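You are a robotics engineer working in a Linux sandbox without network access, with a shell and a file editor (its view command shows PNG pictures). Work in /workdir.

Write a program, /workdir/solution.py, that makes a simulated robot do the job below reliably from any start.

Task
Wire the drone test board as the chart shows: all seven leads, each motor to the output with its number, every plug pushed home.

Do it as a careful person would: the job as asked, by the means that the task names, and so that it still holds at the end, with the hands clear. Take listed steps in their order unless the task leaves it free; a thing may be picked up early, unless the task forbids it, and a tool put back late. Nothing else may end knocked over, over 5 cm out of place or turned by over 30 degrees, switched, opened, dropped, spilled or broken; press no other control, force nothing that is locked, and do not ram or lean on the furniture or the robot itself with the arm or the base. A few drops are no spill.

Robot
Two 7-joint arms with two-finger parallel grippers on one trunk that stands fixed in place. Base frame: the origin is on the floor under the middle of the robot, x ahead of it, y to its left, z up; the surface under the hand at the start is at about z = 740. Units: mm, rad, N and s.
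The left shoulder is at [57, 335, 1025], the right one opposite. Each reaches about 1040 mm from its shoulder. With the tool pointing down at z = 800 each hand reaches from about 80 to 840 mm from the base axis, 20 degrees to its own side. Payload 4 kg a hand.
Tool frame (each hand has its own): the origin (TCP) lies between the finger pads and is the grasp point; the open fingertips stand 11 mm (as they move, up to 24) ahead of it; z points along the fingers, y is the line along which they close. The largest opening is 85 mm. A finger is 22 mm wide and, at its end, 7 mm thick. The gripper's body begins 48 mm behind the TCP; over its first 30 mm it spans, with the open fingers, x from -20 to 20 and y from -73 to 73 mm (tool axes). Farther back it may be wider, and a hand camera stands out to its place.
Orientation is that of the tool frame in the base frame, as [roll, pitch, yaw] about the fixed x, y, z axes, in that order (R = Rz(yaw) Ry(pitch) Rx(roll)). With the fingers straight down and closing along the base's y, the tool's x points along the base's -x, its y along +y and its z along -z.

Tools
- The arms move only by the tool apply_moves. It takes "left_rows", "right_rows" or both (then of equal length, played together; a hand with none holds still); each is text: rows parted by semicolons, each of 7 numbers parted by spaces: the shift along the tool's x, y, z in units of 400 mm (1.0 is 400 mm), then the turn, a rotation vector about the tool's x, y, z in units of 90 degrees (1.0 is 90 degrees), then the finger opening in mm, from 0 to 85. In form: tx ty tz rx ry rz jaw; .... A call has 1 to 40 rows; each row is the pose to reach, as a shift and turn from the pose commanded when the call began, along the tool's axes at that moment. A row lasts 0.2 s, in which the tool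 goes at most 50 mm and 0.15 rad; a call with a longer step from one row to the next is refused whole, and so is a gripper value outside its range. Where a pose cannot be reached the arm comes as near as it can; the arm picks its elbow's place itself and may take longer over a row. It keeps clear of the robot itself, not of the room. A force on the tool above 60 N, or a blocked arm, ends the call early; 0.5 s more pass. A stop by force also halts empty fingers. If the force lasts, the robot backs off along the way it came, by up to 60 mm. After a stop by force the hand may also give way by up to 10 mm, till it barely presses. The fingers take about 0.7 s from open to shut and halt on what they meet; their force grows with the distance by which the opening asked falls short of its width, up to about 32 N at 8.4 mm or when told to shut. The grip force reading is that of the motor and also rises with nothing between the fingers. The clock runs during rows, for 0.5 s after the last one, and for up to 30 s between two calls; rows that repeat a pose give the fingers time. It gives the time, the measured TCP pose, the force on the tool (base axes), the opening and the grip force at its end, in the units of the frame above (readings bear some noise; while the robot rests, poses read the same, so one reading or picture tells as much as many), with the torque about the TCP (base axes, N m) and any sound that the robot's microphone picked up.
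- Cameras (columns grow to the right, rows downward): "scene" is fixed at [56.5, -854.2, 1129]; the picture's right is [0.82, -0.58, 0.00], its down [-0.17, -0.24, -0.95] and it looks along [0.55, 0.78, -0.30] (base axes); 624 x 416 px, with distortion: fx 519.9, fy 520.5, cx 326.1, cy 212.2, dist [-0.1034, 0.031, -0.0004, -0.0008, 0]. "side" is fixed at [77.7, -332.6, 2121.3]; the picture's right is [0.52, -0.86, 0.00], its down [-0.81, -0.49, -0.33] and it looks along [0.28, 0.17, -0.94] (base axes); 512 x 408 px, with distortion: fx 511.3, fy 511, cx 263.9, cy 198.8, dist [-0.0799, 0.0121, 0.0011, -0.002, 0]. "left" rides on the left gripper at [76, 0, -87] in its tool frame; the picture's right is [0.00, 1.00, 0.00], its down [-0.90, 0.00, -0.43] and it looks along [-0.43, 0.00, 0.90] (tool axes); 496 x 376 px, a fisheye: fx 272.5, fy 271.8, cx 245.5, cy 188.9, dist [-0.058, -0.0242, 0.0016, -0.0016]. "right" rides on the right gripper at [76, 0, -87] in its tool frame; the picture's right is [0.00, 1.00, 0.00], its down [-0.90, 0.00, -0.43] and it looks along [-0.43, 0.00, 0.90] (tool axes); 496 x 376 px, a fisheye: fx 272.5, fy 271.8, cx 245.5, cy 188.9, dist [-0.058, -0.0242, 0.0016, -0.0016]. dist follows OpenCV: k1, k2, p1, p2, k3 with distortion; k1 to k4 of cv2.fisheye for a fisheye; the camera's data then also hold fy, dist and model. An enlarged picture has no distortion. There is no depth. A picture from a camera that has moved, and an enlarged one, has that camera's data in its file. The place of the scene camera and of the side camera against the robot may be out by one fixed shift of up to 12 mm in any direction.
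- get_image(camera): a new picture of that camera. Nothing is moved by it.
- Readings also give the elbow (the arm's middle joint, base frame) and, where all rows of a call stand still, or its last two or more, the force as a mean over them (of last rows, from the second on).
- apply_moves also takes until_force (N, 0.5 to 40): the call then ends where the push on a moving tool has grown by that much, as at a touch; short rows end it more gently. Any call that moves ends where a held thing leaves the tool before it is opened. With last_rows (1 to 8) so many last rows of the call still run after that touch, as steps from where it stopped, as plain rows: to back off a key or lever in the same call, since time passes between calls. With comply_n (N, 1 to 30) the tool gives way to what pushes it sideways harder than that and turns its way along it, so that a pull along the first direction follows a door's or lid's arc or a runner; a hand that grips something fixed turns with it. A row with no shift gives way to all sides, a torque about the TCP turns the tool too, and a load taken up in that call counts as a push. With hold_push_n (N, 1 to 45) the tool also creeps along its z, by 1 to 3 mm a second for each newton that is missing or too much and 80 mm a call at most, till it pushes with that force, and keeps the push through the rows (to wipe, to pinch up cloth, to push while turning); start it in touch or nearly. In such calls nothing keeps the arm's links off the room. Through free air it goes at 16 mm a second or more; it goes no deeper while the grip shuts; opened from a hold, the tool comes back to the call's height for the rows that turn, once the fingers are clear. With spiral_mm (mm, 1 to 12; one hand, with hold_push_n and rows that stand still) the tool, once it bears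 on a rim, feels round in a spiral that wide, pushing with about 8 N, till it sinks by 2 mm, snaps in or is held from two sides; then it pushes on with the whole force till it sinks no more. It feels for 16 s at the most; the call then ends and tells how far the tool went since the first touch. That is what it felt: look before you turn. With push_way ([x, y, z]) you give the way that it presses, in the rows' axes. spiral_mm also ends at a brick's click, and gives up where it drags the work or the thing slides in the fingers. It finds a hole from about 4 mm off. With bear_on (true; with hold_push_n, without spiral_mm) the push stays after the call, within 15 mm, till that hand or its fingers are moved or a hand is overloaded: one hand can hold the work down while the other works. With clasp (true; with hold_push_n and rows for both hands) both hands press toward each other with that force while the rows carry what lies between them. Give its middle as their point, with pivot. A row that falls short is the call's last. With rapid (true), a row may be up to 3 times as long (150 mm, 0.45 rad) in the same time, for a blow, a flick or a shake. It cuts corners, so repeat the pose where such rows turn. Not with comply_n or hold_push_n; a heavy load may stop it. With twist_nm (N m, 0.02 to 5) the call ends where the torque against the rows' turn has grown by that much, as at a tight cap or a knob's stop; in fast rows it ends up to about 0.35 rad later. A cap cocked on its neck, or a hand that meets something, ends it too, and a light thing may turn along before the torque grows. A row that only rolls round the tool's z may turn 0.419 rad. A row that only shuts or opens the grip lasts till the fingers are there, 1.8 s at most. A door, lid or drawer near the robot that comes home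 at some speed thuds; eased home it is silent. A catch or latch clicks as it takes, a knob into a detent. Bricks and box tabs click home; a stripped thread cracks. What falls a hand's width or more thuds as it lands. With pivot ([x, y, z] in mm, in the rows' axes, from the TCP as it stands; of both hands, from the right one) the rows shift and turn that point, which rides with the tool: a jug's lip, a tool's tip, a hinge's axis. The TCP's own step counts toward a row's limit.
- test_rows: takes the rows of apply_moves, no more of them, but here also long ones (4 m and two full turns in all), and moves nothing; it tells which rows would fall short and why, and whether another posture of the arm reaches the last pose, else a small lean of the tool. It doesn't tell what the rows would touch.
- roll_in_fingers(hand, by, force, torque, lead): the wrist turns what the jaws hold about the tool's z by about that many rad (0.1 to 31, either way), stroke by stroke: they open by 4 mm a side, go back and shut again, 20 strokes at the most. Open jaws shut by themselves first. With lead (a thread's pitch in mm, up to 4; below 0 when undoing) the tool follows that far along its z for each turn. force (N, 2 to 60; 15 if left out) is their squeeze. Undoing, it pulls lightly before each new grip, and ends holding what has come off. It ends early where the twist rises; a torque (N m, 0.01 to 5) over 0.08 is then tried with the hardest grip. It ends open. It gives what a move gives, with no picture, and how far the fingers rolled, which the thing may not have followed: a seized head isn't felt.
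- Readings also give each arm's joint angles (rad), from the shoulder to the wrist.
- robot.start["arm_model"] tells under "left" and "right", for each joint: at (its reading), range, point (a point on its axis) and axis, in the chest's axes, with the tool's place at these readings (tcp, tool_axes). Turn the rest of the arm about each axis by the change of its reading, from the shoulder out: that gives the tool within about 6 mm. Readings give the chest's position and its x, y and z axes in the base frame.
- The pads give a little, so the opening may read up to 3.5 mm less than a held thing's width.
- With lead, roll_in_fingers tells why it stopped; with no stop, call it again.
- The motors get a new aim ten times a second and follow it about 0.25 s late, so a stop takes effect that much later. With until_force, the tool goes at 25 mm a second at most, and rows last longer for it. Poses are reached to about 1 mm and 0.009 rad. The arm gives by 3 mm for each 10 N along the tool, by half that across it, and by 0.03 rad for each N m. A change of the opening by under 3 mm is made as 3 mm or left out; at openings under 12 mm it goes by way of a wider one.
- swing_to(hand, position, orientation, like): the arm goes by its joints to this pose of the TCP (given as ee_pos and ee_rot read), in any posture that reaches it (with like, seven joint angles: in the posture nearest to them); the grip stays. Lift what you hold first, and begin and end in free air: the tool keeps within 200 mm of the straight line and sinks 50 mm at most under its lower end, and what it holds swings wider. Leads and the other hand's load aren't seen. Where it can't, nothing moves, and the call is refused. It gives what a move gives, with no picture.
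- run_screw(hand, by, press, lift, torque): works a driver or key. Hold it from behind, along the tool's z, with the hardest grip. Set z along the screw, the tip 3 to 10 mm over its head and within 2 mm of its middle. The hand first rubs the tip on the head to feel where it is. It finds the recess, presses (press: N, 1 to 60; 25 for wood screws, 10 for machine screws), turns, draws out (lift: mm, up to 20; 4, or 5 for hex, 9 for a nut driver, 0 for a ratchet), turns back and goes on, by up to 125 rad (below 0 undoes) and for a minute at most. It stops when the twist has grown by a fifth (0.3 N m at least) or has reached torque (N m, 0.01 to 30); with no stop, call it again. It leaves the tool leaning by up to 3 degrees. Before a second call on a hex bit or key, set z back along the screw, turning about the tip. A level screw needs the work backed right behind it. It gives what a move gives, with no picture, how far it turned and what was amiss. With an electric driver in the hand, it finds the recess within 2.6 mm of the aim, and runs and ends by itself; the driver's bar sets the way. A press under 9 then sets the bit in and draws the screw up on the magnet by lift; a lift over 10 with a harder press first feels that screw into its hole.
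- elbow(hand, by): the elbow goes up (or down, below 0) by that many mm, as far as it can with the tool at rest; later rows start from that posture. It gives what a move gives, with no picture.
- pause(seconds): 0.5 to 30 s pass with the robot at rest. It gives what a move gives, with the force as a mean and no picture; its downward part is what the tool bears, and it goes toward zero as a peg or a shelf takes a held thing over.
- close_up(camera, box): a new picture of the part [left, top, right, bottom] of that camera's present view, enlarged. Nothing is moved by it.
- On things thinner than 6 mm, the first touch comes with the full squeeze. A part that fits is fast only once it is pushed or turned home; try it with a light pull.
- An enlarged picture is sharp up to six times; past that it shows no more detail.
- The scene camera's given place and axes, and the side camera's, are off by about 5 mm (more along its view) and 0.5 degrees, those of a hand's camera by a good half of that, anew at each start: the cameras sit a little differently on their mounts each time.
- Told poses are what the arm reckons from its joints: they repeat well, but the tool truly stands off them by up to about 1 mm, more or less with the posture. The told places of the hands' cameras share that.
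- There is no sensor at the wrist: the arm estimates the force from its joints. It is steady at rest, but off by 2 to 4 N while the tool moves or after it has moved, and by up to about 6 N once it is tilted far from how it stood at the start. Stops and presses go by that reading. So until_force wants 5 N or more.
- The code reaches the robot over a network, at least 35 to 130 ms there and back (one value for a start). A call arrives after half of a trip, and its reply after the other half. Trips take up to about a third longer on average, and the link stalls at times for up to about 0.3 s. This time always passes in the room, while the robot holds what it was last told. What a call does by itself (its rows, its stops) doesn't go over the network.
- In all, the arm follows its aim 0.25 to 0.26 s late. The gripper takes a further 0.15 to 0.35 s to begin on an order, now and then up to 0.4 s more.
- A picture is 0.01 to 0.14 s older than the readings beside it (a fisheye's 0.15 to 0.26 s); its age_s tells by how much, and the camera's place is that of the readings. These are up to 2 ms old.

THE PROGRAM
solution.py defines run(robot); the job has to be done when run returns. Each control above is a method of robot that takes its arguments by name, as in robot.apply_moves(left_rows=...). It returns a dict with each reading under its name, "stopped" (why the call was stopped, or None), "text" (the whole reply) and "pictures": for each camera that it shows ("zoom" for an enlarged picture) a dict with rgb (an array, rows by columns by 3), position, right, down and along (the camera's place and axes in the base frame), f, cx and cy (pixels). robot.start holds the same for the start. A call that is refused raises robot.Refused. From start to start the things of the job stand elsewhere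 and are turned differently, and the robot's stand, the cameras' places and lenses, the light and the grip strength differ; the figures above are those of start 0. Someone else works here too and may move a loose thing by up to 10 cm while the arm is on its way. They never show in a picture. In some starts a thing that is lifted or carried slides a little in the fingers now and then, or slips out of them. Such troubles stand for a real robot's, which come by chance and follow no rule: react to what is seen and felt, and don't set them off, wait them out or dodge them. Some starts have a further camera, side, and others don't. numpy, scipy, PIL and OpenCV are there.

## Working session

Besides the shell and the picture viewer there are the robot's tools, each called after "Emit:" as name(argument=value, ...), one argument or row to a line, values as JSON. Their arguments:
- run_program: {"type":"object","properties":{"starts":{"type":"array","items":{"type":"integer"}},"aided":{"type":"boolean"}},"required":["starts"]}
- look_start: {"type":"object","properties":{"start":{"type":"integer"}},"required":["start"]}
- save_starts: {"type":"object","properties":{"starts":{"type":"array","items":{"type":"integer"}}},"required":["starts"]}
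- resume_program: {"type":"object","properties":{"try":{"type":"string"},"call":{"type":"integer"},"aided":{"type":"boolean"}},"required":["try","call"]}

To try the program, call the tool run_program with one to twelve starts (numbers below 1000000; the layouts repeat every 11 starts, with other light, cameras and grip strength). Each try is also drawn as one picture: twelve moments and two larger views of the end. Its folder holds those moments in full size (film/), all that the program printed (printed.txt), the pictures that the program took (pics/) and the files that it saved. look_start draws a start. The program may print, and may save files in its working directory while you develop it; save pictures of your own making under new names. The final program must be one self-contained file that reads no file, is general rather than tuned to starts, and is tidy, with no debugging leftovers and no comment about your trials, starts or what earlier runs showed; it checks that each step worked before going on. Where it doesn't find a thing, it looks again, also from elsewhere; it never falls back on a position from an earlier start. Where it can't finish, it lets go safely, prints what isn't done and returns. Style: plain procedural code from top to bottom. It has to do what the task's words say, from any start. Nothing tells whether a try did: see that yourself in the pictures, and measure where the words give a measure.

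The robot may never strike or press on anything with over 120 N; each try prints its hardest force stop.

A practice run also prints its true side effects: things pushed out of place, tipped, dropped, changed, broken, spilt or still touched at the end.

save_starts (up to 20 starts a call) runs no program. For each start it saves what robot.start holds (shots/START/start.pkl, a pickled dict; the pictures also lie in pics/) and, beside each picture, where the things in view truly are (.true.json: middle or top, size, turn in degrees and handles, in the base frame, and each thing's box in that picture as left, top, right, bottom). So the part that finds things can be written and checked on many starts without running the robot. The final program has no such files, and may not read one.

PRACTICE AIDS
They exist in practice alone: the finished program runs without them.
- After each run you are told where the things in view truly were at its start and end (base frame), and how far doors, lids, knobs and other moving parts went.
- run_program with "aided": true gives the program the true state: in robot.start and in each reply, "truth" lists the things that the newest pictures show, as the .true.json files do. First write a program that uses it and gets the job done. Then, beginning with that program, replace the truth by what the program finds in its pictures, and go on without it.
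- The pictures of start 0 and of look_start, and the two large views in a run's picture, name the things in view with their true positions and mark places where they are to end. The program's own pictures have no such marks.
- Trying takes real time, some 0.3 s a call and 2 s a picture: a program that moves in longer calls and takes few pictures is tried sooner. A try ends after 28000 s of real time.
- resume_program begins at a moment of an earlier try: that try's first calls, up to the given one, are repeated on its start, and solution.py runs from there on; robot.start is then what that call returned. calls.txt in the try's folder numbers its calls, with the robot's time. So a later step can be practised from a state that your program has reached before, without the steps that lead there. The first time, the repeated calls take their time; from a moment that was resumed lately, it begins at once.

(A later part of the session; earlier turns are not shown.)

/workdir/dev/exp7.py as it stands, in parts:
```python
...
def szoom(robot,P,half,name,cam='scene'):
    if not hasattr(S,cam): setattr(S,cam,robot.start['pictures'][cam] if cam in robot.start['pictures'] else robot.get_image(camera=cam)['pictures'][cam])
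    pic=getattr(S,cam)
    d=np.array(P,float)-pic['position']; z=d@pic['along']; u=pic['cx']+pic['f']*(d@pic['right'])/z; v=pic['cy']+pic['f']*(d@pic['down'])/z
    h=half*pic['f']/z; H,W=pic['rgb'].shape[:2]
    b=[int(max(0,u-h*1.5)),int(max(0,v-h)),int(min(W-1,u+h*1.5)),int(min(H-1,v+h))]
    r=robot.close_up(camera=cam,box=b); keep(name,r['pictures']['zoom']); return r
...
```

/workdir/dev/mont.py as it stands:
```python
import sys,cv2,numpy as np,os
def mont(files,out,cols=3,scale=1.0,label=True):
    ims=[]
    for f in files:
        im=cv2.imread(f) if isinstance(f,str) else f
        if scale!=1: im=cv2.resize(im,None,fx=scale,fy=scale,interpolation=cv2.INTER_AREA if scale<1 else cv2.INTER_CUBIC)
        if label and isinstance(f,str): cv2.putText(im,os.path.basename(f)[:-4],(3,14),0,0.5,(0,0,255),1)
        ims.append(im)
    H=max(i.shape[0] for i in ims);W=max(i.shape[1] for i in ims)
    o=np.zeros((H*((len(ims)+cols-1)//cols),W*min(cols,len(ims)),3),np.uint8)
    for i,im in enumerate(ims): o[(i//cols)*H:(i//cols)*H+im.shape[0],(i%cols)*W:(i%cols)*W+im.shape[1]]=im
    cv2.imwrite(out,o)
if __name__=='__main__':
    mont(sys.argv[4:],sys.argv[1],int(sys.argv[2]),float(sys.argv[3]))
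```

View /workdir/v/a.png

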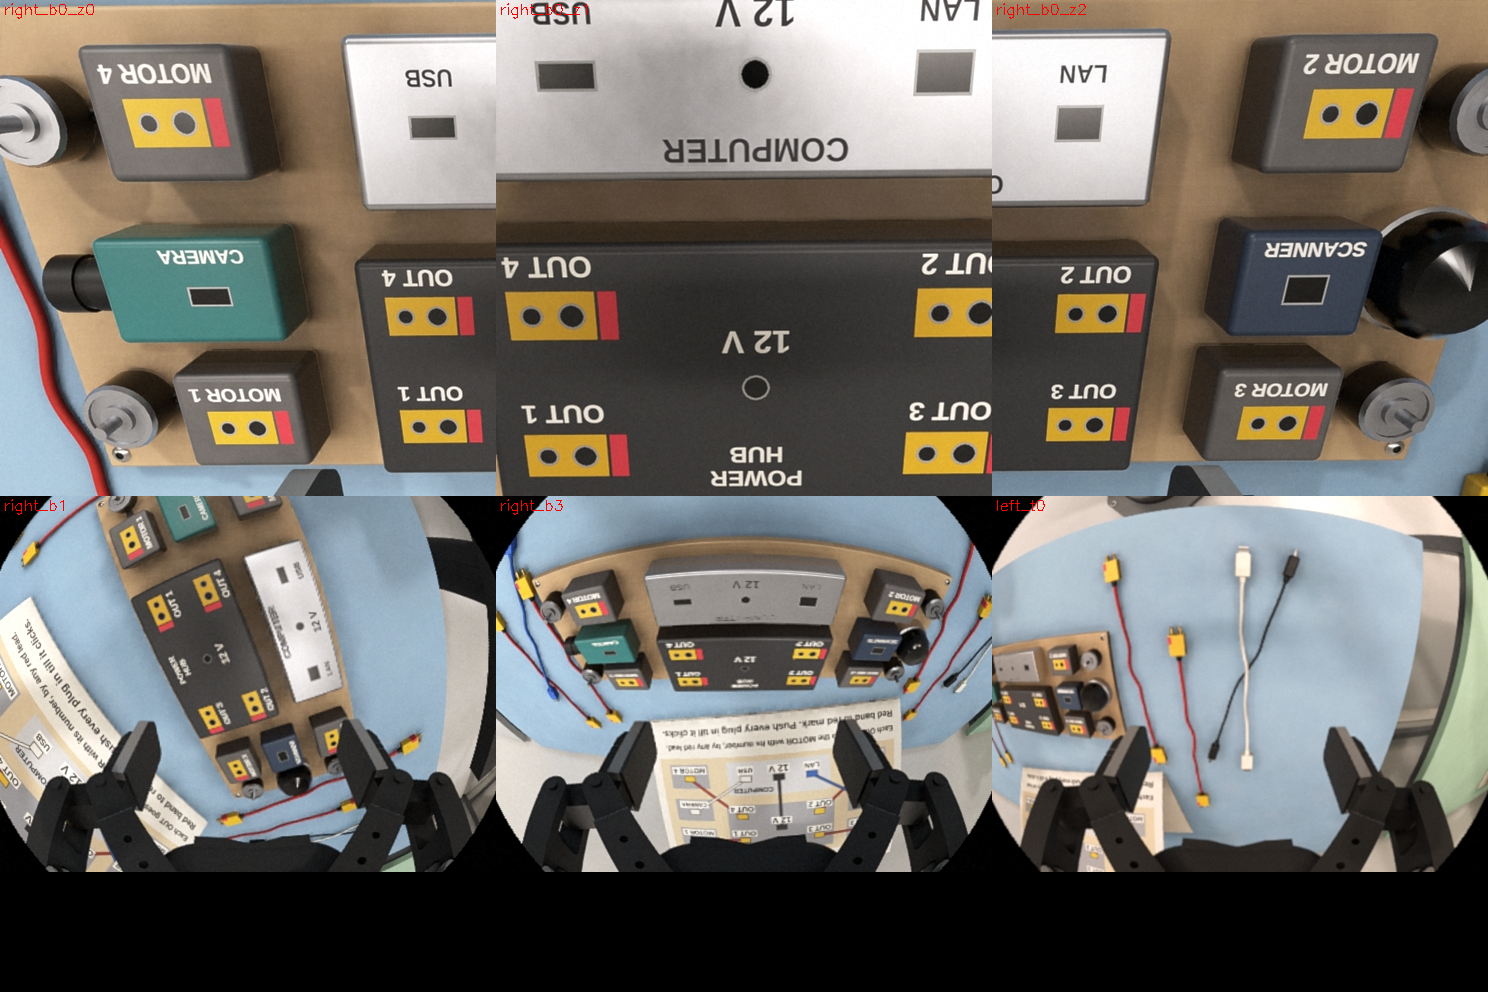

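```bash
cd /workdir; mkdir -p src; cat > src/a_geom.py <<'EOF'
"""Wires the drone test board: seven leads, each taken up with two hands and pushed home."""
import cv2
import numpy as np
from scipy.ndimage import gaussian_filter1d, maximum_filter
from scipy.optimize import least_squares
from scipy.spatial.transform import Rotation

# ---------------------------------------------------------------- geometry

X, Y, Z = np.eye(3)
DOWN = np.diag([-1.0, 1.0, -1.0])


def unit(v):
    return v / np.maximum(np.linalg.norm(v, axis=-1, keepdims=True), 1e-9)


def turn(axis, degrees):
    return Rotation.from_rotvec(unit(np.asarray(axis, float)) * np.radians(degrees)).as_matrix()


def rotvec(matrix):
    return Rotation.from_matrix(matrix).as_rotvec()


def frame(place, axes=np.eye(3)):
    pose = np.eye(4)
    pose[:3, :3], pose[:3, 3] = axes, place
    return pose


def inverse(pose):
    return frame(-pose[:3, :3].T @ pose[:3, 3], pose[:3, :3].T)


def carry(pose, points):
    return np.asarray(points, float) @ pose[:3, :3].T + pose[:3, 3]


def nudge(six):
    """The small pose given by a shift in mm and a rotation vector in degrees."""
    return frame(six[:3], Rotation.from_rotvec(np.radians(six[3:6])).as_matrix())


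def shifted(pose, shift):
    return frame(pose[:3, 3] + shift, pose[:3, :3])


def apart(a, b):
    """Distance in mm and angle in degrees between two poses."""
    return (np.linalg.norm(a[:3, 3] - b[:3, 3]),
            np.degrees(np.linalg.norm(rotvec(a[:3, :3].T @ b[:3, :3]))))


def heading(v):
    return np.degrees(np.arctan2(v[1], v[0]))


def wrap(degrees):
    return (degrees + 180) % 360 - 180


# ---------------------------------------------------------------- pictures

def project(view, points, pose=None):
    """Pixels at which a view shows points of the base frame."""
    v = carry(inverse(view["pose"] if pose is None else pose), points)
    if view["dist"] is None:
        flat = v[..., :2] / np.maximum(v[..., 2:], 1.0)
    else:
        r = np.maximum(np.linalg.norm(v[..., :2], axis=-1, keepdims=True), 1e-9)
        angle = np.minimum(np.arctan2(r, v[..., 2:]), 1.5)
        bent = angle * (1 + sum(k * angle ** (2 * i + 2) for i, k in enumerate(view["dist"])))
        flat = v[..., :2] / r * bent
    return flat * view["focal"] + view["middle"]


def as_view(picture, mount):
    told = frame(picture["position"], np.c_[picture["right"], picture["down"], picture["along"]])
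    told[:3, :3] = Rotation.from_matrix(told[:3, :3]).as_matrix()
    return {"rgb": picture["rgb"].astype(np.float32), "told": told, "pose": told @ mount,
            "focal": np.array([picture["f"], picture.get("fy", picture["f"])]),
            "middle": np.array([picture["cx"], picture["cy"]]),
            "dist": picture["dist"] if picture.get("model") == "fisheye" else None}


def sample(image, pixels):
    pixels = pixels.astype(np.float32)
    return cv2.remap(image, pixels[..., 0], pixels[..., 1], cv2.INTER_LINEAR, borderMode=cv2.BORDER_REPLICATE)


def in_picture(view, pixels, margin=0):
    size = np.array(view["rgb"].shape[1::-1])
    return np.all((pixels >= margin) & (pixels <= size - 1 - margin), axis=-1)


def find_edges(view, pixels, normals, reach):
    """The strongest colour step near each pixel along its normal: its place and its strength."""
    step = max(0.5, reach / 16)
    along = np.arange(-reach - 3 * step, reach + 3.1 * step, step)
    lines = pixels[:, None] + along[:, None] * normals[:, None]
    aside = (normals[:, ::-1] * [1, -1])[:, None] * max(1.0, step)
    profile = sum(sample(view["rgb"], lines + k * aside) for k in (-1, 0, 1)) / 3
    slope = np.linalg.norm(gaussian_filter1d(profile, 1.5, axis=1, order=1), axis=2)
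    peaks = (slope[:, 1:-1] >= slope[:, :-2]) & (slope[:, 1:-1] > slope[:, 2:]) & (abs(along[1:-1]) <= reach)
    merit = peaks * np.sqrt(slope[:, 1:-1]) * np.exp(-0.8 * (along[1:-1] / reach) ** 2)
    best, rows = merit.argmax(axis=1) + 1, np.arange(len(pixels))
    before, top, after = (slope[rows, best + k] for k in (-1, 0, 1))
    offset = along[best] + step * 0.5 * (before - after) / np.minimum(before - 2 * top + after, -1e-6)
    strength = top * 4 * peaks[rows, best - 1] * in_picture(view, pixels, reach + 2)
    return pixels + np.clip(offset, -reach, reach)[:, None] * normals, strength


def edge_marks(view, points, tangents, reach):
    """For points on an outline: the edges found in the picture, their normals and weights."""
    pixels = project(view, points)
    way = unit(project(view, points + 0.2 * tangents) - pixels)
    normals = way[:, ::-1] * [1, -1]
    found, strength = find_edges(view, pixels, normals, reach)
    return found, normals, np.clip((strength - 6) / 20, 0, 1)
EOF
cat > dev/boardcal.py <<'EOF'
import sys,pickle,glob
exec(open('/workdir/src/a_geom.py').read())
np.set_printoptions(precision=2,suppress=True,linewidth=160)
def box(x0,x1,y0,y1,n=4):
    s=(np.arange(n)+1)/(n+1); P=[];T=[]
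    for a,b in (((x0,y0),(x1,y0)),((x1,y0),(x1,y1)),((x1,y1),(x0,y1)),((x0,y1),(x0,y0))):
        a=np.array(a+(0,));b=np.array(b+(0,)); P+=list(a+s[:,None]*(b-a)); T+=[unit(b-a)]*n
    return np.array(P),np.array(T)
def ring(y,r,n=12):
    a=np.arange(n)*2*np.pi/n; return np.c_[r*np.cos(a),y+r*np.sin(a),0*a],np.c_[-np.sin(a),np.cos(a),0*a]
def cat(*L): return np.vstack([l[0] for l in L]),np.vstack([l[1] for l in L])
dims0=np.array([6.25,11.5,11.5,12.3,16.8,5.5,2.9,2.1, 2.6,6.3, 4.3,6.3, 3.0])
def shape(k,d):
    if k=='r': return cat(box(-d[0],d[0],-d[1],d[4]),ring(d[5],d[6]),ring(-d[5],d[7]))
    if k=='w': return box(-d[8],d[8],-d[9],d[9],6)
    if k=='b': return box(-d[10],d[10],-d[11],d[11],6)
    return ring(0,d[12],24)
names='M1 O1 O3 M3 O4 O2 M4 M2 CAM USB SCAN LAN H12 C12'.split(); kinds='rrrrrrrrwwbbkk'
P0=np.array([[55,-127,0],[55,-55,0],[55,55,0],[55,127,0],[10,-55,0],[10,55,0],[-52,-127,0],[-52,127,0],[10,-127,4],[-52,-52,0],[10,127,4],[-52,52,0],[33,0,0],[-52,0,0]],float)
def load(f): 
    p=pickle.load(open(f,'rb')); return as_view(p,np.eye(4))
def yellow_pts(v,z=776):
    gx,gy=np.meshgrid(np.arange(480,720),np.arange(-260,160),indexing='ij'); im=sample(v['rgb'],project(v,np.dstack([gx,gy,0*gx+z])))
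    m=((im[...,0]-im[...,2]>110)&(im[...,1]>0.65*im[...,0])).astype(np.uint8); m=cv2.morphologyEx(m,cv2.MORPH_CLOSE,np.ones((9,9)))
    n,l,st,c=cv2.connectedComponentsWithStats(m); return np.array([[480+c[i][1],-260+c[i][0]] for i in range(1,n) if 180<st[i,4]<400])
if __name__=='__main__':
  for f in sorted(glob.glob('/workdir/runs/012_start[234]/*_b0.pkl')):
    print(f[-25:],yellow_pts(load(f)).round(1).tolist())
EOF
python3 dev/boardcal.py
```

```text
ns/012_start2/left_b0.pkl [[552.0, -175.5], [553.2, 78.4], [615.7, -105.0], [616.5, 6.5], [659.4, -176.4], [659.8, -105.1], [660.0, 6.5], [660.5, 77.7]]
s/012_start2/right_b0.pkl [[546.0, 77.1], [548.1, -177.6], [611.1, -105.5], [610.2, 5.6], [653.5, 77.7], [655.5, -176.7], [654.9, -105.3], [654.3, 6.4]]
ns/012_start3/left_b0.pkl [[519.3, 151.7], [552.6, -179.5], [552.0, 75.9], [616.5, -107.0], [615.5, 5.0], [659.4, 4.5], [658.8, 75.7], [660.6, -179.5], [660.1, -106.7]]
s/012_start3/right_b0.pkl [[520.5, 153.5], [553.0, -178.1], [553.3, 78.6], [616.9, -106.7], [617.2, 5.6], [660.4, -178.7], [660.6, -106.6], [661.5, 5.5], [661.6, 77.7]]
ns/012_start4/left_b0.pkl [[514.7, -243.1], [554.5, -175.7], [554.2, 75.3], [617.5, -105.5], [617.5, 5.0], [661.0, -176.0], [660.9, -105.2], [660.3, 4.9], [660.1, 75.9], [673.7, 138.5]]
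s/012_start4/right_b0.pkl [[509.7, -245.2], [550.5, -178.0], [551.0, 76.9], [614.0, -106.9], [614.1, 4.9], [657.5, -178.3], [657.6, -106.6], [658.0, 4.5], [658.0, 76.0], [671.5, 140.0]]
```

```bash
cd /workdir; cat > dev/bundle.py <<'EOF'
exec(open('/workdir/dev/boardcal.py').read().split("if __name__")[0])
V=[]
for si,s in enumerate((2,3,4)):
    for hi,h in enumerate(('left','right')):
        for b in range(4):
            for f in sorted(glob.glob(f'/workdir/runs/012_start{s}/{h}_b{b}*.pkl')):
                v=load(f); v.update(s=si,m=si*2+hi,e=(si*2+hi)*4+b,f=f); V.append(v)
# init board per (start,hand) through mount translation
B0=np.array([603.,-51,776]); 
x=dict(board=np.zeros((3,6)),mount=np.zeros((6,6)),err=np.zeros((24,6)),P=P0.copy(),d=dims0.copy())
def pack(x): return np.concatenate([a.ravel() for a in x.values()])
def unpack(p):
    o={};i=0
    for k,a in x.items(): o[k]=p[i:i+a.size].reshape(a.shape); i+=a.size
    return o
def geo(o):
    L=[shape(k,o['d']) for k in kinds]; return np.vstack([l[0]+p for l,p in zip(L,o['P'])]),np.vstack([l[1] for l in L]),np.concatenate([[i]*len(l[0]) for i,l in enumerate(L)])
def cam(o,v): return inverse(frame(B0)@nudge(o['board'][v['s']]))@v['told']@nudge(o['mount'][v['m']])@nudge(o['err'][v['e']])
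def prior(o):
    return np.r_[(o['mount']/([2.5]*3+[.3]*3)).ravel(),(o['err']/([.4]*3+[.05]*3)).ravel(),(o['board']/[50,50,5,.05,.05,5]).ravel(),
      ((o['P']-P0)/20).ravel(),(o['P'][[1,2,4,5]]-P0[[1,2,4,5]]).mean(0)*100,(o['P'][[0,1,6,4],0].sum()-o['P'][[3,2,7,5],0].sum())*100,(o['d']-dims0)/5]
def blobs(v):
    im=v['rgb']; m=((im[...,0]-im[...,2]>90)&(im[...,1]>0.65*im[...,0])&(im[...,2]<0.4*im[...,0])).astype(np.uint8); m=cv2.morphologyEx(m,cv2.MORPH_CLOSE,np.ones((9,9)))
    n,l,st,c=cv2.connectedComponentsWithStats(m); return c[1:][st[1:,4]>40]
obs=[]
for v in V:
    if v['dist'] is None: continue
    c=blobs(v); p=project(v,P0[:8],cam(x,v)); d=np.linalg.norm(p[:,None]-c,axis=2); ok=d.min(1)<13; obs.append((v,ok,c[d.argmin(1)][ok]))
def res0(p):
    o=unpack(p); return np.concatenate([(project(v,o['P'][:8][ok],cam(o,v))-c).ravel() for v,ok,c in obs]+[prior(o)])
p=least_squares(res0,pack(x),loss='soft_l1',max_nfev=15).x; print(unpack(p)['P'][:8])
for reach in (1.6,1.0,0.6,0.4):
    o=unpack(p); P,T,idx=geo(o); obs=[]
    for v in V:
        v['pose']=cam(o,v); sc=v['focal'][0]/240
        F,N,W=edge_marks(v,P,T,max(1.5,reach*sc)); ok=W>0.3; obs.append((v,ok,F[ok],N[ok],W[ok]))
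    def res(p,parts=False):
        o=unpack(p); P,T,idx=geo(o)
        r=[((project(v,P[ok],cam(o,v))-F)*N).sum(1)*W for v,ok,F,N,W in obs]
        return r if parts else np.concatenate(r+[prior(o)*1.5])
    p=least_squares(res,p,loss='soft_l1',f_scale=0.4,max_nfev=8).x; o=unpack(p)
    r=res(p,True); print(reach,'med fish',np.median(np.abs(np.concatenate([a for a,v in zip(r,V) if v['dist'] is not None]))),'zoom',np.median(np.abs(np.concatenate([a for a,v in zip(r,V) if v['dist'] is None]))))
for n,q in zip(names,o['P']): print(n,q)
print(o['d']); print(o['board']); print(o['mount']); print(o['err'][:8]); print(o['err'].std(0))
pickle.dump(o,open('/workdir/dev/bundle.pkl','wb'))
P,T,idx=geo(o); ims=[]
for v in [v for v in V if 'start2/right' in v['f'] and 'z' in v['f'][-8:]][:3]:
    im=v['rgb'].astype(np.uint8).copy()
    for q in project(v,P,cam(o,v)): cv2.circle(im,tuple(np.round(q*8).astype(int).tolist()),6,(0,255,255),-1,cv2.LINE_AA,3)
    ims.append(im)
cv2.imwrite('/workdir/v/a.png',np.hstack(ims)[:,:,::-1])
EOF
time python3 dev/bundle.py
```

```text
[[  54.16 -126.63    0.09]
 [  54.29  -55.42   -0.03]
 [  54.51   55.77   -0.21]
 [  54.11  126.36    0.19]
 [  10.52  -55.38    0.17]
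 [  10.69   55.03    0.06]
 [ -52.68 -126.82   -0.6 ]
 [ -53.02  125.87    0.48]]
1.6 med fish 0.3134849145925673 zoom 0.603625040215084
1.0 med fish 0.3087186664431597 zoom 0.34880372726979614
0.6 med fish 0.31472896802417993 zoom 0.30948803582608353
0.4 med fish 0.31487930956967214 zoom 0.3146373459535273
M1 [  54.39 -127.18   -0.37]
O1 [ 54.34 -55.6   -0.16]
O3 [54.33 55.62  0.06]
M3 [ 54.36 127.16   0.11]
O4 [ 10.58 -55.53  -0.05]
O2 [10.61 55.65  0.15]
M4 [ -52.94 -127.04   -0.18]
M2 [-52.93 127.19   0.31]
CAM [   9.22 -128.5     4.45]
USB [-51.12 -51.91  -0.07]
SCAN [ 11.31 127.12   1.96]
LAN [-51.28  50.9    0.21]
H12 [32.47  0.09  0.16]
C12 [-51.     0.08   0.32]
[ 7.06 12.02 11.5  12.3  17.99  5.47  2.93  2.22  3.09  6.29  4.87  6.17  3.1 ]
[[ 0.83  1.19  0.08 -0.02 -0.03  0.  ]
 [ 2.23  0.71  0.17 -0.01  0.   -0.13]
 [ 0.92  1.43 -0.45 -0.1   0.03 -0.06]]
[[-0.36 -0.58 -0.67  0.21  0.02 -0.21]
 [-0.4   3.3   2.16  0.17 -0.05  0.46]
 [-0.66  0.05 -0.01 -0.04  0.45  0.44]
 [ 1.19 -0.9   1.23  0.02 -0.23 -0.02]
 [-0.14 -1.82 -3.42 -0.    0.22  0.27]
 [ 0.33 -0.65  0.79 -0.16  0.13 -0.04]]
[[-0.42 -0.13  0.19  0.03  0.    0.  ]
 [-0.03  0.91  0.16 -0.01 -0.   -0.  ]
 [ 0.44  0.06 -0.14 -0.    0.02 -0.07]
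 [-0.18 -0.16 -0.31  0.   -0.02  0.02]
 [ 0.05  0.04  0.03 -0.    0.    0.01]
 [-0.25  1.02 -0.   -0.02  0.   -0.05]
 [ 0.53 -0.24 -0.03  0.01  0.01  0.04]
 [-0.15 -0.04  0.03  0.02 -0.02 -0.  ]]
[0.44 0.39 0.21 0.08 0.02 0.05]
real	0m40.663s
user	0m46.937s
sys	0m1.054s
```

```bash
cd /workdir; cat > dev/bundle2.py <<'EOF'
src=open('/workdir/dev/bundle.py').read()
exec(src.split("def blobs")[0])
o=pickle.load(open('/workdir/dev/bundle.pkl','rb')); P,T,idx=geo(o)
for v in V:
    if v['s']==1 : continue
    v['pose']=cam(o,v); sc=v['focal'][0]/240
    F,N,W=edge_marks(v,P,T,max(1.5,0.6*sc)); ok=W>0.3; q=project(v,P)[ok]; N=N[ok]; r=((F[ok]-q)*N).sum(1); u=(q-[248,188])/200
    A=np.c_[N,(u*N).sum(1)]; s=least_squares(lambda p:A@p-r,np.zeros(3),loss='soft_l1',f_scale=.3)
    print(v['f'][-24:],ok.sum(),s.x,np.median(abs(r)).round(2),np.median(abs(s.fun)).round(2))
EOF
python3 dev/bundle2.py | head -24
```

```text
s/012_start2/left_b0.pkl 399 [-0.21 -0.14 -0.07] 0.31 0.25
12_start2/left_b0_z0.pkl 168 [ 0.06 -0.06 -0.04] 0.15 0.17
12_start2/left_b0_z1.pkl 214 [0.18 0.09 0.22] 0.24 0.24
12_start2/left_b0_z2.pkl 175 [-0.13 -0.1   0.04] 0.25 0.24
s/012_start2/left_b1.pkl 369 [-0.01 -0.02  0.05] 0.25 0.25
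s/012_start2/left_b2.pkl 398 [-0.02 -0.01 -0.04] 0.25 0.25
s/012_start2/left_b3.pkl 416 [-0.63 -0.31  0.08] 0.5 0.27
12_start2/left_b3_z0.pkl 175 [-0.01  0.23 -0.08] 0.29 0.24
12_start2/left_b3_z1.pkl 219 [ 0.21  0.09 -0.25] 0.29 0.28
12_start2/left_b3_z2.pkl 181 [0.12 0.15 0.01] 0.32 0.33
/012_start2/right_b0.pkl 393 [-0.54 -0.5  -0.15] 0.52 0.19
2_start2/right_b0_z0.pkl 167 [0.13 0.06 0.04] 0.27 0.26
2_start2/right_b0_z1.pkl 209 [ 0.    0.08 -0.04] 0.29 0.31
2_start2/right_b0_z2.pkl 176 [ 0.18  0.14 -0.01] 0.23 0.25
/012_start2/right_b1.pkl 367 [-0.   -0.02 -0.01] 0.17 0.17
/012_start2/right_b2.pkl 401 [-0.01  0.01  0.01] 0.17 0.17
/012_start2/right_b3.pkl 414 [-0.25 -0.52 -0.  ] 0.5 0.22
2_start2/right_b3_z0.pkl 175 [-0.   -0.19  0.09] 0.2 0.25
2_start2/right_b3_z1.pkl 217 [0.07 0.38 0.11] 0.39 0.3
2_start2/right_b3_z2.pkl 182 [0.02 0.01 0.09] 0.34 0.33
s/012_start4/left_b0.pkl 392 [-0.38  0.12  0.26] 0.36 0.31
12_start4/left_b0_z0.pkl 167 [0.31 0.3  0.13] 0.36 0.21
12_start4/left_b0_z1.pkl 214 [ 0.12 -0.2   0.25] 0.29 0.22
12_start4/left_b0_z2.pkl 177 [-0.14 -0.44  0.2 ] 0.33 0.2
```

View /workdir/v/a.png

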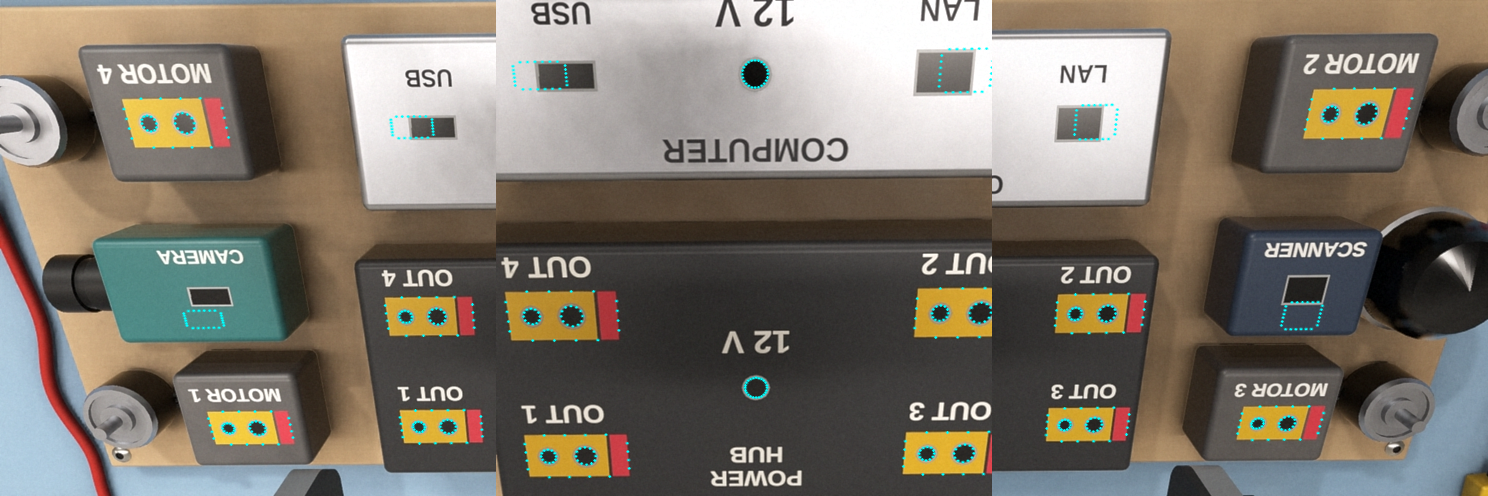

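```bash
cd /workdir; sed -i 's/"middle": np.array(\[picture\["cx"\], picture\["cy"\]\]),/"middle": np.array([picture["cx"], picture["cy"]]) - 0.5,/' src/a_geom.py
python3 - <<'EOF'
s=open('/workdir/dev/boardcal.py').read()
import re
s=re.sub(r"P0=np.array\(.*\n","P0=np.array([[54,-128,0],[54,-56,0],[54,56,0],[54,128,0],[10,-56,0],[10,56,0],[-54,-128,0],[-54,128,0],[2,-127.5,4],[-52,-46,0],[2,128,2],[-52,46,0],[32,0,0],[-52,0,0]],float)\n",s)
s=s.replace("[6.25,11.5,11.5,12.3,16.8,5.5,2.9,2.1, 2.6,6.3, 4.3,6.3, 3.0]","[7,12,11.5,12.3,18,5.5,2.9,2.2, 2.6,6.3, 4.3,6.3, 3.0]")
open('/workdir/dev/boardcal.py','w').write(s)
s=open('/workdir/dev/bundle.py').read()
s=s.replace("(1.6,1.0,0.6,0.4)","(2.5,2.0,1.2,0.6,0.4)").replace("max_nfev=8","max_nfev=10")
open('/workdir/dev/bundle.py','w').write(s)
EOF
time python3 dev/bundle.py | tail -38
```

```text
2.5 med fish 0.27260794045749503 zoom 0.5219339006816675
2.0 med fish 0.2724323428161898 zoom 0.3255013296319698
1.2 med fish 0.274620661452286 zoom 0.29333609329414856
0.6 med fish 0.2770162741342935 zoom 0.2898124314162692
0.4 med fish 0.27714480618134807 zoom 0.2934357764509722
M1 [  53.96 -127.35   -0.24]
O1 [ 53.91 -55.7   -0.08]
O3 [53.89 55.67  0.08]
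M3 [ 53.94 127.29   0.11]
O4 [ 10.1  -55.66  -0.11]
O2 [10.1  55.69  0.12]
M4 [ -53.52 -127.31   -0.31]
M2 [-53.49 127.33   0.14]
CAM [   2.13 -127.22   -0.03]
USB [-51.59 -45.65   0.07]
SCAN [  2.26 127.37   0.13]
LAN [-51.58  45.76   0.2 ]
H12 [31.97  0.02  0.1 ]
C12 [-51.6    0.03   0.14]
[ 7.08 12.06 11.5  12.3  18.    5.48  2.94  2.22  2.77  6.54  4.42  6.41  3.1 ]
[[ 1.42  1.17  0.09 -0.    0.01  0.04]
 [ 2.5   0.66  0.32 -0.    0.07 -0.04]
 [ 1.43  1.63 -0.4  -0.03  0.07  0.06]]
[[-0.62 -0.84 -0.88  0.22 -0.01 -0.23]
 [-0.57  3.15  1.89  0.18 -0.08  0.43]
 [-1.25 -0.98 -0.25 -0.13  0.43  0.36]
 [ 0.96 -1.13  0.71  0.05 -0.26 -0.1 ]
 [-0.47 -1.7  -3.71  0.22  0.25  0.16]
 [ 0.03 -0.97  0.44 -0.18  0.19 -0.1 ]]
[[-0.3  -0.03  0.13  0.01  0.01 -0.01]
 [-0.01  0.85  0.14 -0.   -0.    0.01]
 [ 0.33 -0.02 -0.23  0.01  0.   -0.09]
 [-0.04 -0.08 -0.39 -0.01 -0.01  0.02]
 [ 0.15  0.09  0.01 -0.01  0.    0.01]
 [-0.48  0.8  -0.04 -0.   -0.01 -0.05]
 [ 0.44 -0.38 -0.03  0.01  0.    0.05]
 [-0.1  -0.03  0.04  0.01 -0.01 -0.01]]
[0.43 0.39 0.24 0.01 0.01 0.04]
real	1m1.560s
user	1m10.751s
sys	0m1.975s
```

View /workdir/v/a.png

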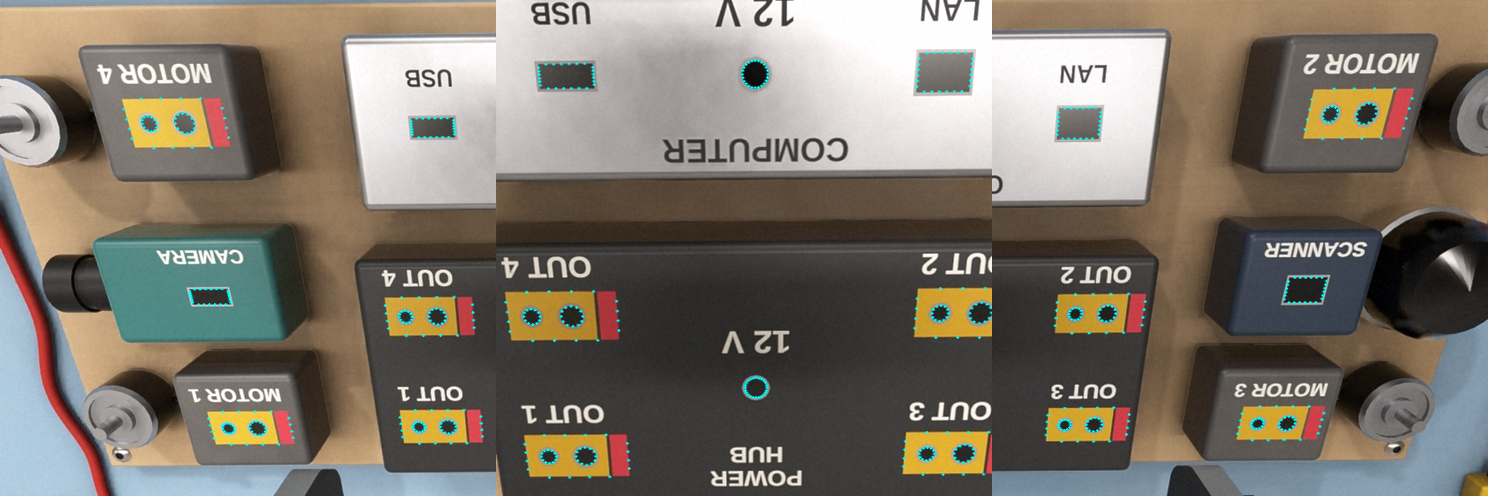

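```bash
cd /workdir; cat > dev/col.py <<'EOF'
import pickle,glob,json
exec(open('/workdir/src/a_geom.py').read())
np.set_printoptions(precision=2,suppress=True,linewidth=160)
def feat(c):
    L=np.log(c+12); return np.stack([L[...,0]-L[...,2],L[...,1]-(L[...,0]+L[...,2])/2,L.mean(-1)],-1)
for s in range(11):
    d=pickle.load(open(f'/workdir/shots/{s}/start.pkl','rb'))
    for h in ('left','right'):
        v=as_view(d['pictures'][h],np.eye(4)); y0=v['pose'][1,3]
        gx,gy=np.meshgrid(np.arange(390,720,2),np.arange(int(y0)-200,int(y0)+200,2),indexing='ij'); im=sample(v['rgb'],project(v,np.dstack([gx,gy,0*gx+740]))).reshape(-1,3)
        f=feat(im); m=(f[:,0]<-0.1)&(im.mean(1)>90); t=np.median(im[m],0); ft=feat(t); g=f[m]-ft
        out=''
        T=json.load(open(f'/workdir/shots/{s}/pics/000_{h}.true.json')); T=T if isinstance(T,list) else T['things']
        seen=set()
        for q in T:
            if 'plug' in q['name'] and q['centre'][0]<600 and q['name'] not in seen:
                seen.add(q['name']); c=np.array(q['centre'])+[0,0,5]; gx,gy=np.meshgrid(np.arange(-12,13),np.arange(-12,13)); p=sample(v['rgb'],project(v,c+np.dstack([gx,gy,0*gx]))).reshape(-1,3); F=feat(p)-ft
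                k=F[:,0]>np.percentile(F[:,0],50) if 'yel' in q['name'] else F[:,2]<np.percentile(F[:,2],25)
                out+=' %s %s'%(q['name'][:3],np.median(F[k],0))
        print(s,h[0],t,ft,np.percentile(g,[3,97],axis=0).T.ravel(),out)
EOF
python3 dev/col.py; R=runs/003_start0; python3 dev/mont.py v/a.png 4 0.7 $R/near_red.png $R/near_blue.png $R/near_black.png $R/near_white.png
```

```text
0 l [162.   195.19 220.02] [-0.29  0.03  5.31] [-0.03  0.04 -0.01  0.01 -0.22  0.07]  yel [ 1.12  0.25 -0.05] bla [ 0.23 -0.01 -1.07]
0 r [150.67 177.72 197.31] [-0.25  0.03  5.23] [-0.04  0.08 -0.02  0.15 -0.41  0.07]  yel [ 1.35  0.34 -0.16] bla [ 0.16 -0.   -1.14]
1 l [158.39 185.53 201.06] [-0.22  0.04  5.26] [-0.04  0.04 -0.01  0.01 -0.18  0.06]  yel [ 1.01  0.21 -0.13] bla [ 0.18 -0.02 -0.98]
1 r [154.94 195.38 222.98] [-0.34  0.05  5.3 ] [-0.08  0.24 -0.03  0.12 -0.41  0.08]  yel [ 1.32  0.34 -0.27] bla [-0.14  0.02 -1.53]
2 l [178.53 195.03 208.01] [-0.14  0.01  5.33] [-0.02  0.02 -0.01  0.01 -0.19  0.07]  yel [ 1.12  0.3  -0.13] bla [ 0.25 -0.02 -0.98]
2 r [149.62 173.17 191.53] [-0.23  0.02  5.21] [-0.22  0.07 -0.02  0.18 -0.37  0.11]  yel [ 1.35  0.36 -0.2 ] bla [ 0.18 -0.01 -1.33]
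3 l [176.11 203.47 224.97] [-0.23  0.02  5.36] [-0.04  0.05 -0.02  0.01 -0.28  0.05]  yel [ 1.12  0.27 -0.2 ] bla [ 0.14 -0.03 -0.91]
3 r [186.63 206.57 224.26] [-0.17  0.01  5.38] [-0.06  0.04 -0.01  0.1  -0.37  0.06]  yel [ 1.31  0.35 -0.29] bla [-0.06 -0.03 -1.67]
4 l [168.82 195.54 209.75] [-0.2   0.04  5.31] [-0.04  0.04 -0.01  0.01 -0.23  0.06]  yel [ 0.74  0.14 -0.03] bla [ 0.22 -0.02 -0.8 ]
4 r [166.4  190.09 201.69] [-0.18  0.03  5.29] [-0.05  0.04 -0.02  0.12 -0.35  0.07]  yel [ 1.18  0.3  -0.23] bla [ 0.08 -0.01 -1.34]
5 l [148.56 175.61 193.21] [-0.25  0.03  5.21] [-0.03  0.06 -0.02  0.01 -0.22  0.08]  yel [ 1.06  0.24 -0.08] bla [ 0.22 -0.03 -0.91]
5 r [152.62 180.46 199.86] [-0.25  0.03  5.24] [-0.1   0.06 -0.02  0.16 -0.4   0.07]  yel [ 1.28  0.33 -0.19] bla [ 0.13 -0.02 -1.3 ]
6 l [164.84 194.59 223.33] [-0.29  0.01  5.32] [-0.04  0.09 -0.02  0.01 -0.18  0.06]  yel [ 0.94  0.22 -0.09] bla [ 0.12 -0.05 -0.98]
6 r [198.19 231.36 254.55] [-0.24  0.03  5.48] [-0.11  0.1  -0.05  0.11 -0.43  0.05]  yel [ 0.95  0.26 -0.16] bla [-0.07 -0.06 -1.21]
7 l [156.62 186.91 204.34] [-0.25  0.04  5.27] [-0.03  0.06 -0.02  0.01 -0.19  0.06]  yel [ 1.08  0.23 -0.15] bla [ 0.22 -0.02 -1.  ]
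7 r [177.32 211.11 235.6 ] [-0.27  0.03  5.39] [-0.05  0.07 -0.02  0.08 -0.39  0.07]  yel [ 1.39  0.36 -0.31] bla [ 0.01 -0.02 -1.48]
8 l [173.44 191.41 204.01] [-0.15  0.02  5.3 ] [-0.04  0.02 -0.01  0.01 -0.17  0.05]  yel [ 0.82  0.19 -0.13] bla [ 0.16 -0.02 -1.11]
8 r [200.96 215.89 228.81] [-0.12  0.01  5.42] [-0.07  0.02 -0.01  0.14 -0.32  0.07]  yel [ 1.16  0.32 -0.29] bla [-0.07 -0.01 -1.77]
9 l [182.75 216.22 241.32] [-0.26  0.03  5.41] [-0.04  0.08 -0.03  0.01 -0.25  0.08]  yel [ 0.92  0.2  -0.1 ] bla [ 0.2  -0.03 -0.99]
9 r [183.03 216.   240.57] [-0.26  0.03  5.41] [-0.07  0.09 -0.02  0.14 -0.38  0.07]  yel [ 1.11  0.26 -0.24] bla [ 0.03 -0.02 -1.26]
10 l [144.8  171.91 200.28] [-0.3   0.01  5.21] [-0.04  0.12 -0.02  0.02 -0.25  0.1 ]  yel [ 0.99  0.19 -0.04] bla [ 0.17 -0.02 -0.88]
10 r [179.8  217.13 250.76] [-0.31  0.02  5.42] [-0.11  0.18 -0.04  0.15 -0.67  0.07]  yel [ 1.15  0.3  -0.16] bla [-0.04 -0.01 -1.48]
```

View /workdir/v/a.png

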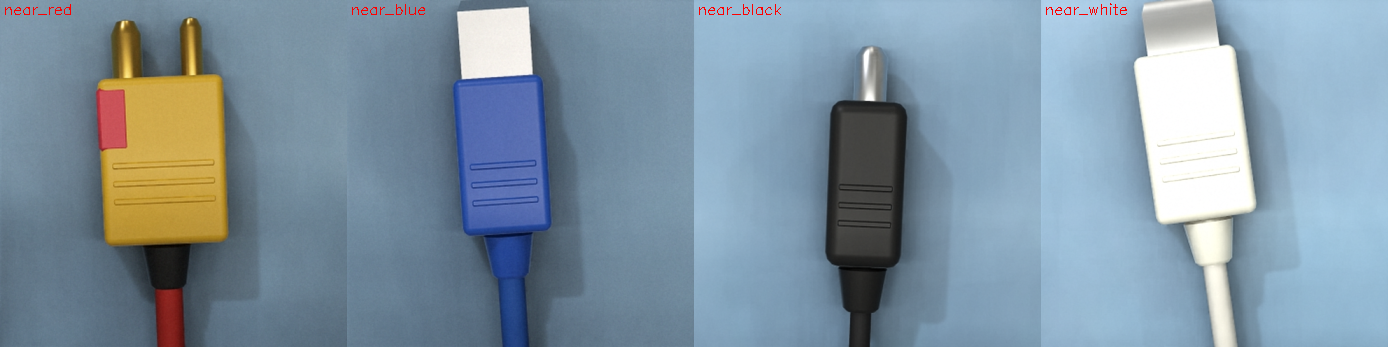

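```bash
cd /workdir; cat > src/b_plug.py <<'EOF'

# ---------------------------------------------------------------- plugs
# A plug's frame lies in the middle of its body's front face: z along the pins, y along its width
# (toward the red band), x through its thickness. A seated plug has the axes DOWN.

PLUGS = {
    "red": {"body": (11.0, 21.0, 28.0), "nose": 10.0, "cable": 4.6, "colours": ("yellow", "red")},
    "black": {"body": (11.0, 13.0, 28.0), "nose": 10.0, "cable": 3.6, "colours": ("black", "black")},
    "white": {"body": (9.0, 17.0, 28.0), "nose": 12.0, "cable": 4.0, "colours": ("white", "white")},
    "blue": {"body": (13.0, 15.0, 26.0), "nose": 14.0, "cable": 4.6, "colours": ("blue", "blue")},
}


def rod(y, *rings):
    """Corner points of a round part, from (z, radius) pairs."""
    a = np.arange(20) * np.pi / 10
    return np.vstack([np.c_[r * np.cos(a), y + r * np.sin(a), z + 0 * a] for z, r in rings])


def block(*rings):
    """Corner points of an angular part, from (z, thickness, width) triples."""
    return np.array([(i * t / 2, j * w / 2, z) for z, t, w in rings for i in (-1, 1) for j in (-1, 1)])


def rounded(thick, wide, long, radius=1.2):
    corners = block((-radius, thick - 2 * radius, wide - 2 * radius),
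                    (radius - long, thick - 2 * radius, wide - 2 * radius))
    ways = unit(np.array([(i, j, k) for i in range(3) for j in range(3) for k in range(3)][1:], float))
    return np.vstack([c + radius * ways * np.sign(c + [0, 0, long / 2]) for c in corners])


def plug_parts(kind, cable=8.0):
    """The convex parts of a plug with a piece of its cable, as (name, corner points)."""
    plug = PLUGS[kind]
    long, nose, r = plug["body"][2], plug["nose"], plug["cable"] / 2
    noses = {
        "red": [rod(5.5, (0, 2.6), (nose - 2.5, 2.6), (nose, 1.6)), rod(-5.5, (0, 1.8), (nose - 2.5, 1.8), (nose, 1.0))],
        "black": [rod(0, (0, 2.75), (nose - 2.5, 2.75), (nose, 1.6))],
        "white": [block((0, 4.5, 12), (nose - 2.5, 4.5, 12), (nose, 2.7, 10.2))],
        "blue": [block((0, 8, 11.8), (nose - 3, 8, 11.8), (nose, 5.8, 9.6))],
    }[kind]
    return [("body", rounded(*plug["body"])), *(("nose", n) for n in noses),
            ("sleeve", rod(0, (-long, r + 1.7), (-long - 8, r + 0.6))),
            ("cable", rod(0, (-long - 8, r), (-long - 8 - cable, r)))]


def silhouettes(view, parts, pose):
    """The parts as a view shows them, the farthest first: name, outline in the plug and in pixels."""
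    eye = carry(inverse(pose), view["pose"][:3, 3])
    shown = []
    for name, corners in sorted(parts, key=lambda part: tuple(
            -abs(eye[i] - np.clip(eye[i], part[1][:, i].min(), part[1][:, i].max())) for i in (2, 1))):
        pixels = project(view, carry(pose, corners)).astype(np.float32)
        hull = cv2.convexHull(pixels, returnPoints=False)[:, 0]
        shown.append((name, corners[hull], pixels[hull]))
    return shown


def plug_outline(view, kind, pose):
    """Points, in the plug's frame, along the plug's visible outlines, and their tangents."""
    shown = silhouettes(view, plug_parts(kind), pose)
    points, tangents = [], []
    for i, (name, corners, _) in enumerate(shown):
        if name == "cable":
            continue
        sides = np.roll(corners, -1, axis=0) - corners
        ends = np.r_[0, np.cumsum(np.linalg.norm(sides, axis=1))]
        places = np.arange(0.35, ends[-1], 0.7)
        side = np.searchsorted(ends, places) - 1
        ways = unit(sides[side])
        along = corners[side] + ways * (places - ends[side])[:, None]
        for point, way, pixel in zip(along, ways, project(view, carry(pose, along))):
            if all(cv2.pointPolygonTest(cover, tuple(pixel), True) < -2 for _, _, cover in shown[i + 1:]):
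                points.append(point)
                tangents.append(way)
    return np.array(points), np.array(tangents)


def ramp(values, low, high):
    return np.clip((values - low) / (high - low), 0, 1)


def tints(rgb):
    """Red against blue, green against both, and brightness, all as logarithms."""
    red, green, blue = np.moveaxis(np.log(rgb + 12), -1, 0)
    return np.stack([red - blue, green - (red + blue) / 2, (red + green + blue) / 3], axis=-1)


def table_tints(rgb):
    """The tints of the light blue table top in a picture, or None if it hardly shows."""
    t = tints(rgb[::3, ::3]).reshape(-1, 3)
    t = t[(t[:, 0] < -0.09) & (t[:, 0] > -0.8) & (abs(t[:, 1]) < 0.13) & (t[:, 2] > 4.3)]
    if len(t) < 0.04 * rgb[::3, ::3, 0].size:
        return None
    return np.median(t[t[:, 2] >= np.percentile(t[:, 2], 40)], axis=0)


def colour_maps(rgb, table):
    """How much each pixel looks like each colour, from 0 to 1."""
    table = np.array([-0.3, 0.03, 5.2]) if table is None else table
    warm, green, bright = np.moveaxis(tints(rgb) - table, -1, 0)
    grey = max(-table[0], 0.16)
    return {
        "yellow": ramp(warm - grey, 0.35, 0.65) * ramp(green, 0.02, 0.12),
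        "red": ramp(warm - grey, 0.2, 0.5) * ramp(green, -0.05, -0.15),
        "blue": ramp(warm, -0.2, -0.45) * ramp(green, 0.12, 0.04),
        "black": ramp(bright, -0.55, -0.9) * ramp(abs(warm - 0.8 * grey), 0.55, 0.35),
        "white": ramp(warm / grey, 0.3, 0.7) * ramp(warm - grey, 0.45, 0.3) * ramp(bright, -0.9, -0.6),
    }


def search_plug(view, kind, poses, normal, radius, scale, cable=12.0, count=1):
    """Slides a plug, in each of some poses, over the plane through them: the best (score, pose) pairs."""
    eye, centre = view["pose"][:3, 3], carry(poses[0], [0, 0, -14])
    normal = unit(normal) * np.sign(normal @ (centre - eye))
    first = unit(np.cross(normal, Y if abs(normal[1]) < 0.7 else X))
    axes = np.c_[first, np.cross(normal, first), normal]
    local = axes.T @ (centre - eye)
    flat = {"pose": frame(eye, axes), "focal": scale * local[2], "middle": -scale * local[:2], "dist": None}
    parts = plug_parts(kind, cable)
    shapes = [silhouettes(flat, parts, pose) for pose in poses]
    half = int(max(abs(pixels).max() for shape in shapes for _, _, pixels in shape) + 5 * scale)
    span = half + int(radius * scale)
    steps = np.arange(-span, span + 1) / scale
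    pixels = project(view, centre + steps[None, :, None] * axes[:, 0] + steps[:, None, None] * axes[:, 1])
    maps = colour_maps(sample(view["rgb"], pixels), table_tints(view["rgb"]))
    body_map, cable_map = ((maps[c] * in_picture(view, pixels)).astype(np.float32) for c in PLUGS[kind]["colours"])
    if kind == "red":
        body_map = np.maximum(body_map, 0.6 * cable_map)
    scores = []
    for shape in shapes:
        label = np.zeros((2 * half + 1, 2 * half + 1), np.uint8)
        for name, _, outline in shape:
            cv2.fillConvexPoly(label, np.round((outline + half) * 16).astype(np.int32),
                               {"body": 1, "cable": 2}.get(name, 3), shift=4)
        gap = cv2.distanceTransform((label == 0).astype(np.uint8), cv2.DIST_L2, 3) / scale
        body, cord, rim = (m.astype(np.float32) / max(m.sum(), 1) for m in (label == 1, label == 2, (gap > 0) & (gap < 4)))
        scores.append(cv2.matchTemplate(body_map, body - rim, cv2.TM_CCORR)
                      + 0.4 * cv2.matchTemplate(cable_map, cord, cv2.TM_CCORR))
    best, which = np.max(scores, axis=0), np.argmax(scores, axis=0)
    rows, columns = np.nonzero(best == maximum_filter(best, int(15 * scale)))
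    found = []
    for i in np.argsort(-best[rows, columns])[:count]:
        shift = axes[:, :2] @ (np.array([columns[i], rows[i]]) - (span - half)) / scale
        found.append((float(best[rows[i], columns[i]]), shifted(poses[which[rows[i], columns[i]]], shift)))
    return found


def fit_plug(view, kind, start, expected, spread, reaches=(2.0, 1.5, 1.0, 0.6, 0.4)):
    """Lays a plug's outline onto the edges in a view. `spread` tells how far, along and about its own
    axes, it may be from `expected`. Gives the pose and the share of the outline that met an edge."""
    middle = frame([0, 0, -14])
    scale = view["focal"][0] / np.linalg.norm(start[:3, 3] - view["pose"][:3, 3])
    offset = inverse(expected @ middle) @ start @ middle
    six = np.r_[offset[:3, 3], np.degrees(rotvec(offset[:3, :3]))]

    def pose_of(six):
        return expected @ middle @ nudge(six) @ inverse(middle)

    def gaps(six):
        return np.sum((project(view, carry(pose_of(six), points)) - found) * normals, axis=1) / scale

    def misfit(six):
        g, soft = gaps(six), reach / 4
        return np.r_[np.sign(g) * soft * np.sqrt(weights * np.log1p((g / soft) ** 2)) / 0.25, six / spread]

    for reach in reaches:
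        pose = pose_of(six)
        points, tangents = plug_outline(view, kind, pose)
        found, normals, weights = edge_marks(view, carry(pose, points), tangents @ pose[:3, :3].T, max(2.0, reach * scale))
        six = least_squares(misfit, six, method="lm", max_nfev=60).x
    return pose_of(six), float(np.mean((abs(gaps(six)) < 0.22) * np.minimum(2 * weights, 1)))


def lying(place, degrees, kind):
    """A plug lying flat with the middle of its body over `place` and its pins toward that heading."""
    axes = turn(Z, degrees) @ np.c_[Z, -Y, X]
    return frame([place[0], place[1], TABLE + PLUGS[kind]["body"][0] / 2], axes) @ frame([0, 0, 14])
EOF
cat > dev/tl.py <<'EOF'
import pickle,glob,json,sys,time
TABLE=740.0
exec(open('/workdir/src/a_geom.py').read()); exec(open('/workdir/src/b_plug.py').read())
np.set_printoptions(precision=2,suppress=True,linewidth=160)
def load(f): return as_view(pickle.load(open(f,'rb')),np.eye(4))
def draw(view,kind,pose,im=None,col=(255,0,255)):
    im=view['rgb'].astype(np.uint8).copy() if im is None else im
    P,T=plug_outline(view,kind,pose)
    for q in project(view,carry(pose,P)): cv2.circle(im,tuple(np.round(q*8).astype(int).tolist()),7,col,-1,cv2.LINE_AA,3)
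    return im
def sheet(ims,cols,name='/workdir/v/a.png',scale=1):
    h=max(i.shape[0] for i in ims); w=max(i.shape[1] for i in ims); rows=-(-len(ims)//cols); o=np.zeros((rows*h,cols*w,3),np.uint8)
    for k,i in enumerate(ims): o[k//cols*h:k//cols*h+i.shape[0],k%cols*w:k%cols*w+i.shape[1]]=i
    cv2.imwrite(name,cv2.resize(o,None,fx=scale,fy=scale,interpolation=cv2.INTER_AREA)[:,:,::-1])
def mid(p): return carry(p,[0,0,-14])
EOF
cat > dev/t1.py <<'EOF'
exec(open('/workdir/dev/tl.py').read())
for s in (2,3,4):
  for h in ('left','right'):
    v=load(f'/workdir/runs/012_start{s}/{h}_t0.pkl'); c=v['pose'][:3,3]
    for kind in PLUGS:
        t=time.time(); R=search_plug(v,kind,[lying(c,a,kind) for a in range(0,360,12)],Z,330,0.8,cable=22,count=6)
        print(s,h[0],kind,'%.1fs'%(time.time()-t),' | '.join('%.2f %d %d %d'%(sc,*mid(p)[:2],heading(p[:3,2])) for sc,p in R if sc>0.35))
EOF
python3 dev/t1.py
```

```text
Traceback (most recent call last):
  File "/workdir/dev/t1.py", line 6, in <module>
    t=time.time(); R=search_plug(v,kind,[lying(c,a,kind) for a in range(0,360,12)],Z,330,0.8,cable=22,count=6)
                     ~~~~~~~~~~~^^^^^^^^^^^^^^^^^^^^^^^^^^^^^^^^^^^^^^^^^^^^^^^^^^^^^^^^^^^^^^^^^^^^^^^^^^^^^^
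  File "<string>", line 138, in search_plug
cv2.error: OpenCV(4.12.0) /io/opencv/modules/imgproc/src/templmatch.cpp:1168: error: (-215:Assertion failed) (depth == CV_8U || depth == CV_32F) && type == _templ.type() && _img.dims() <= 2 in function 'matchTemplate'
```

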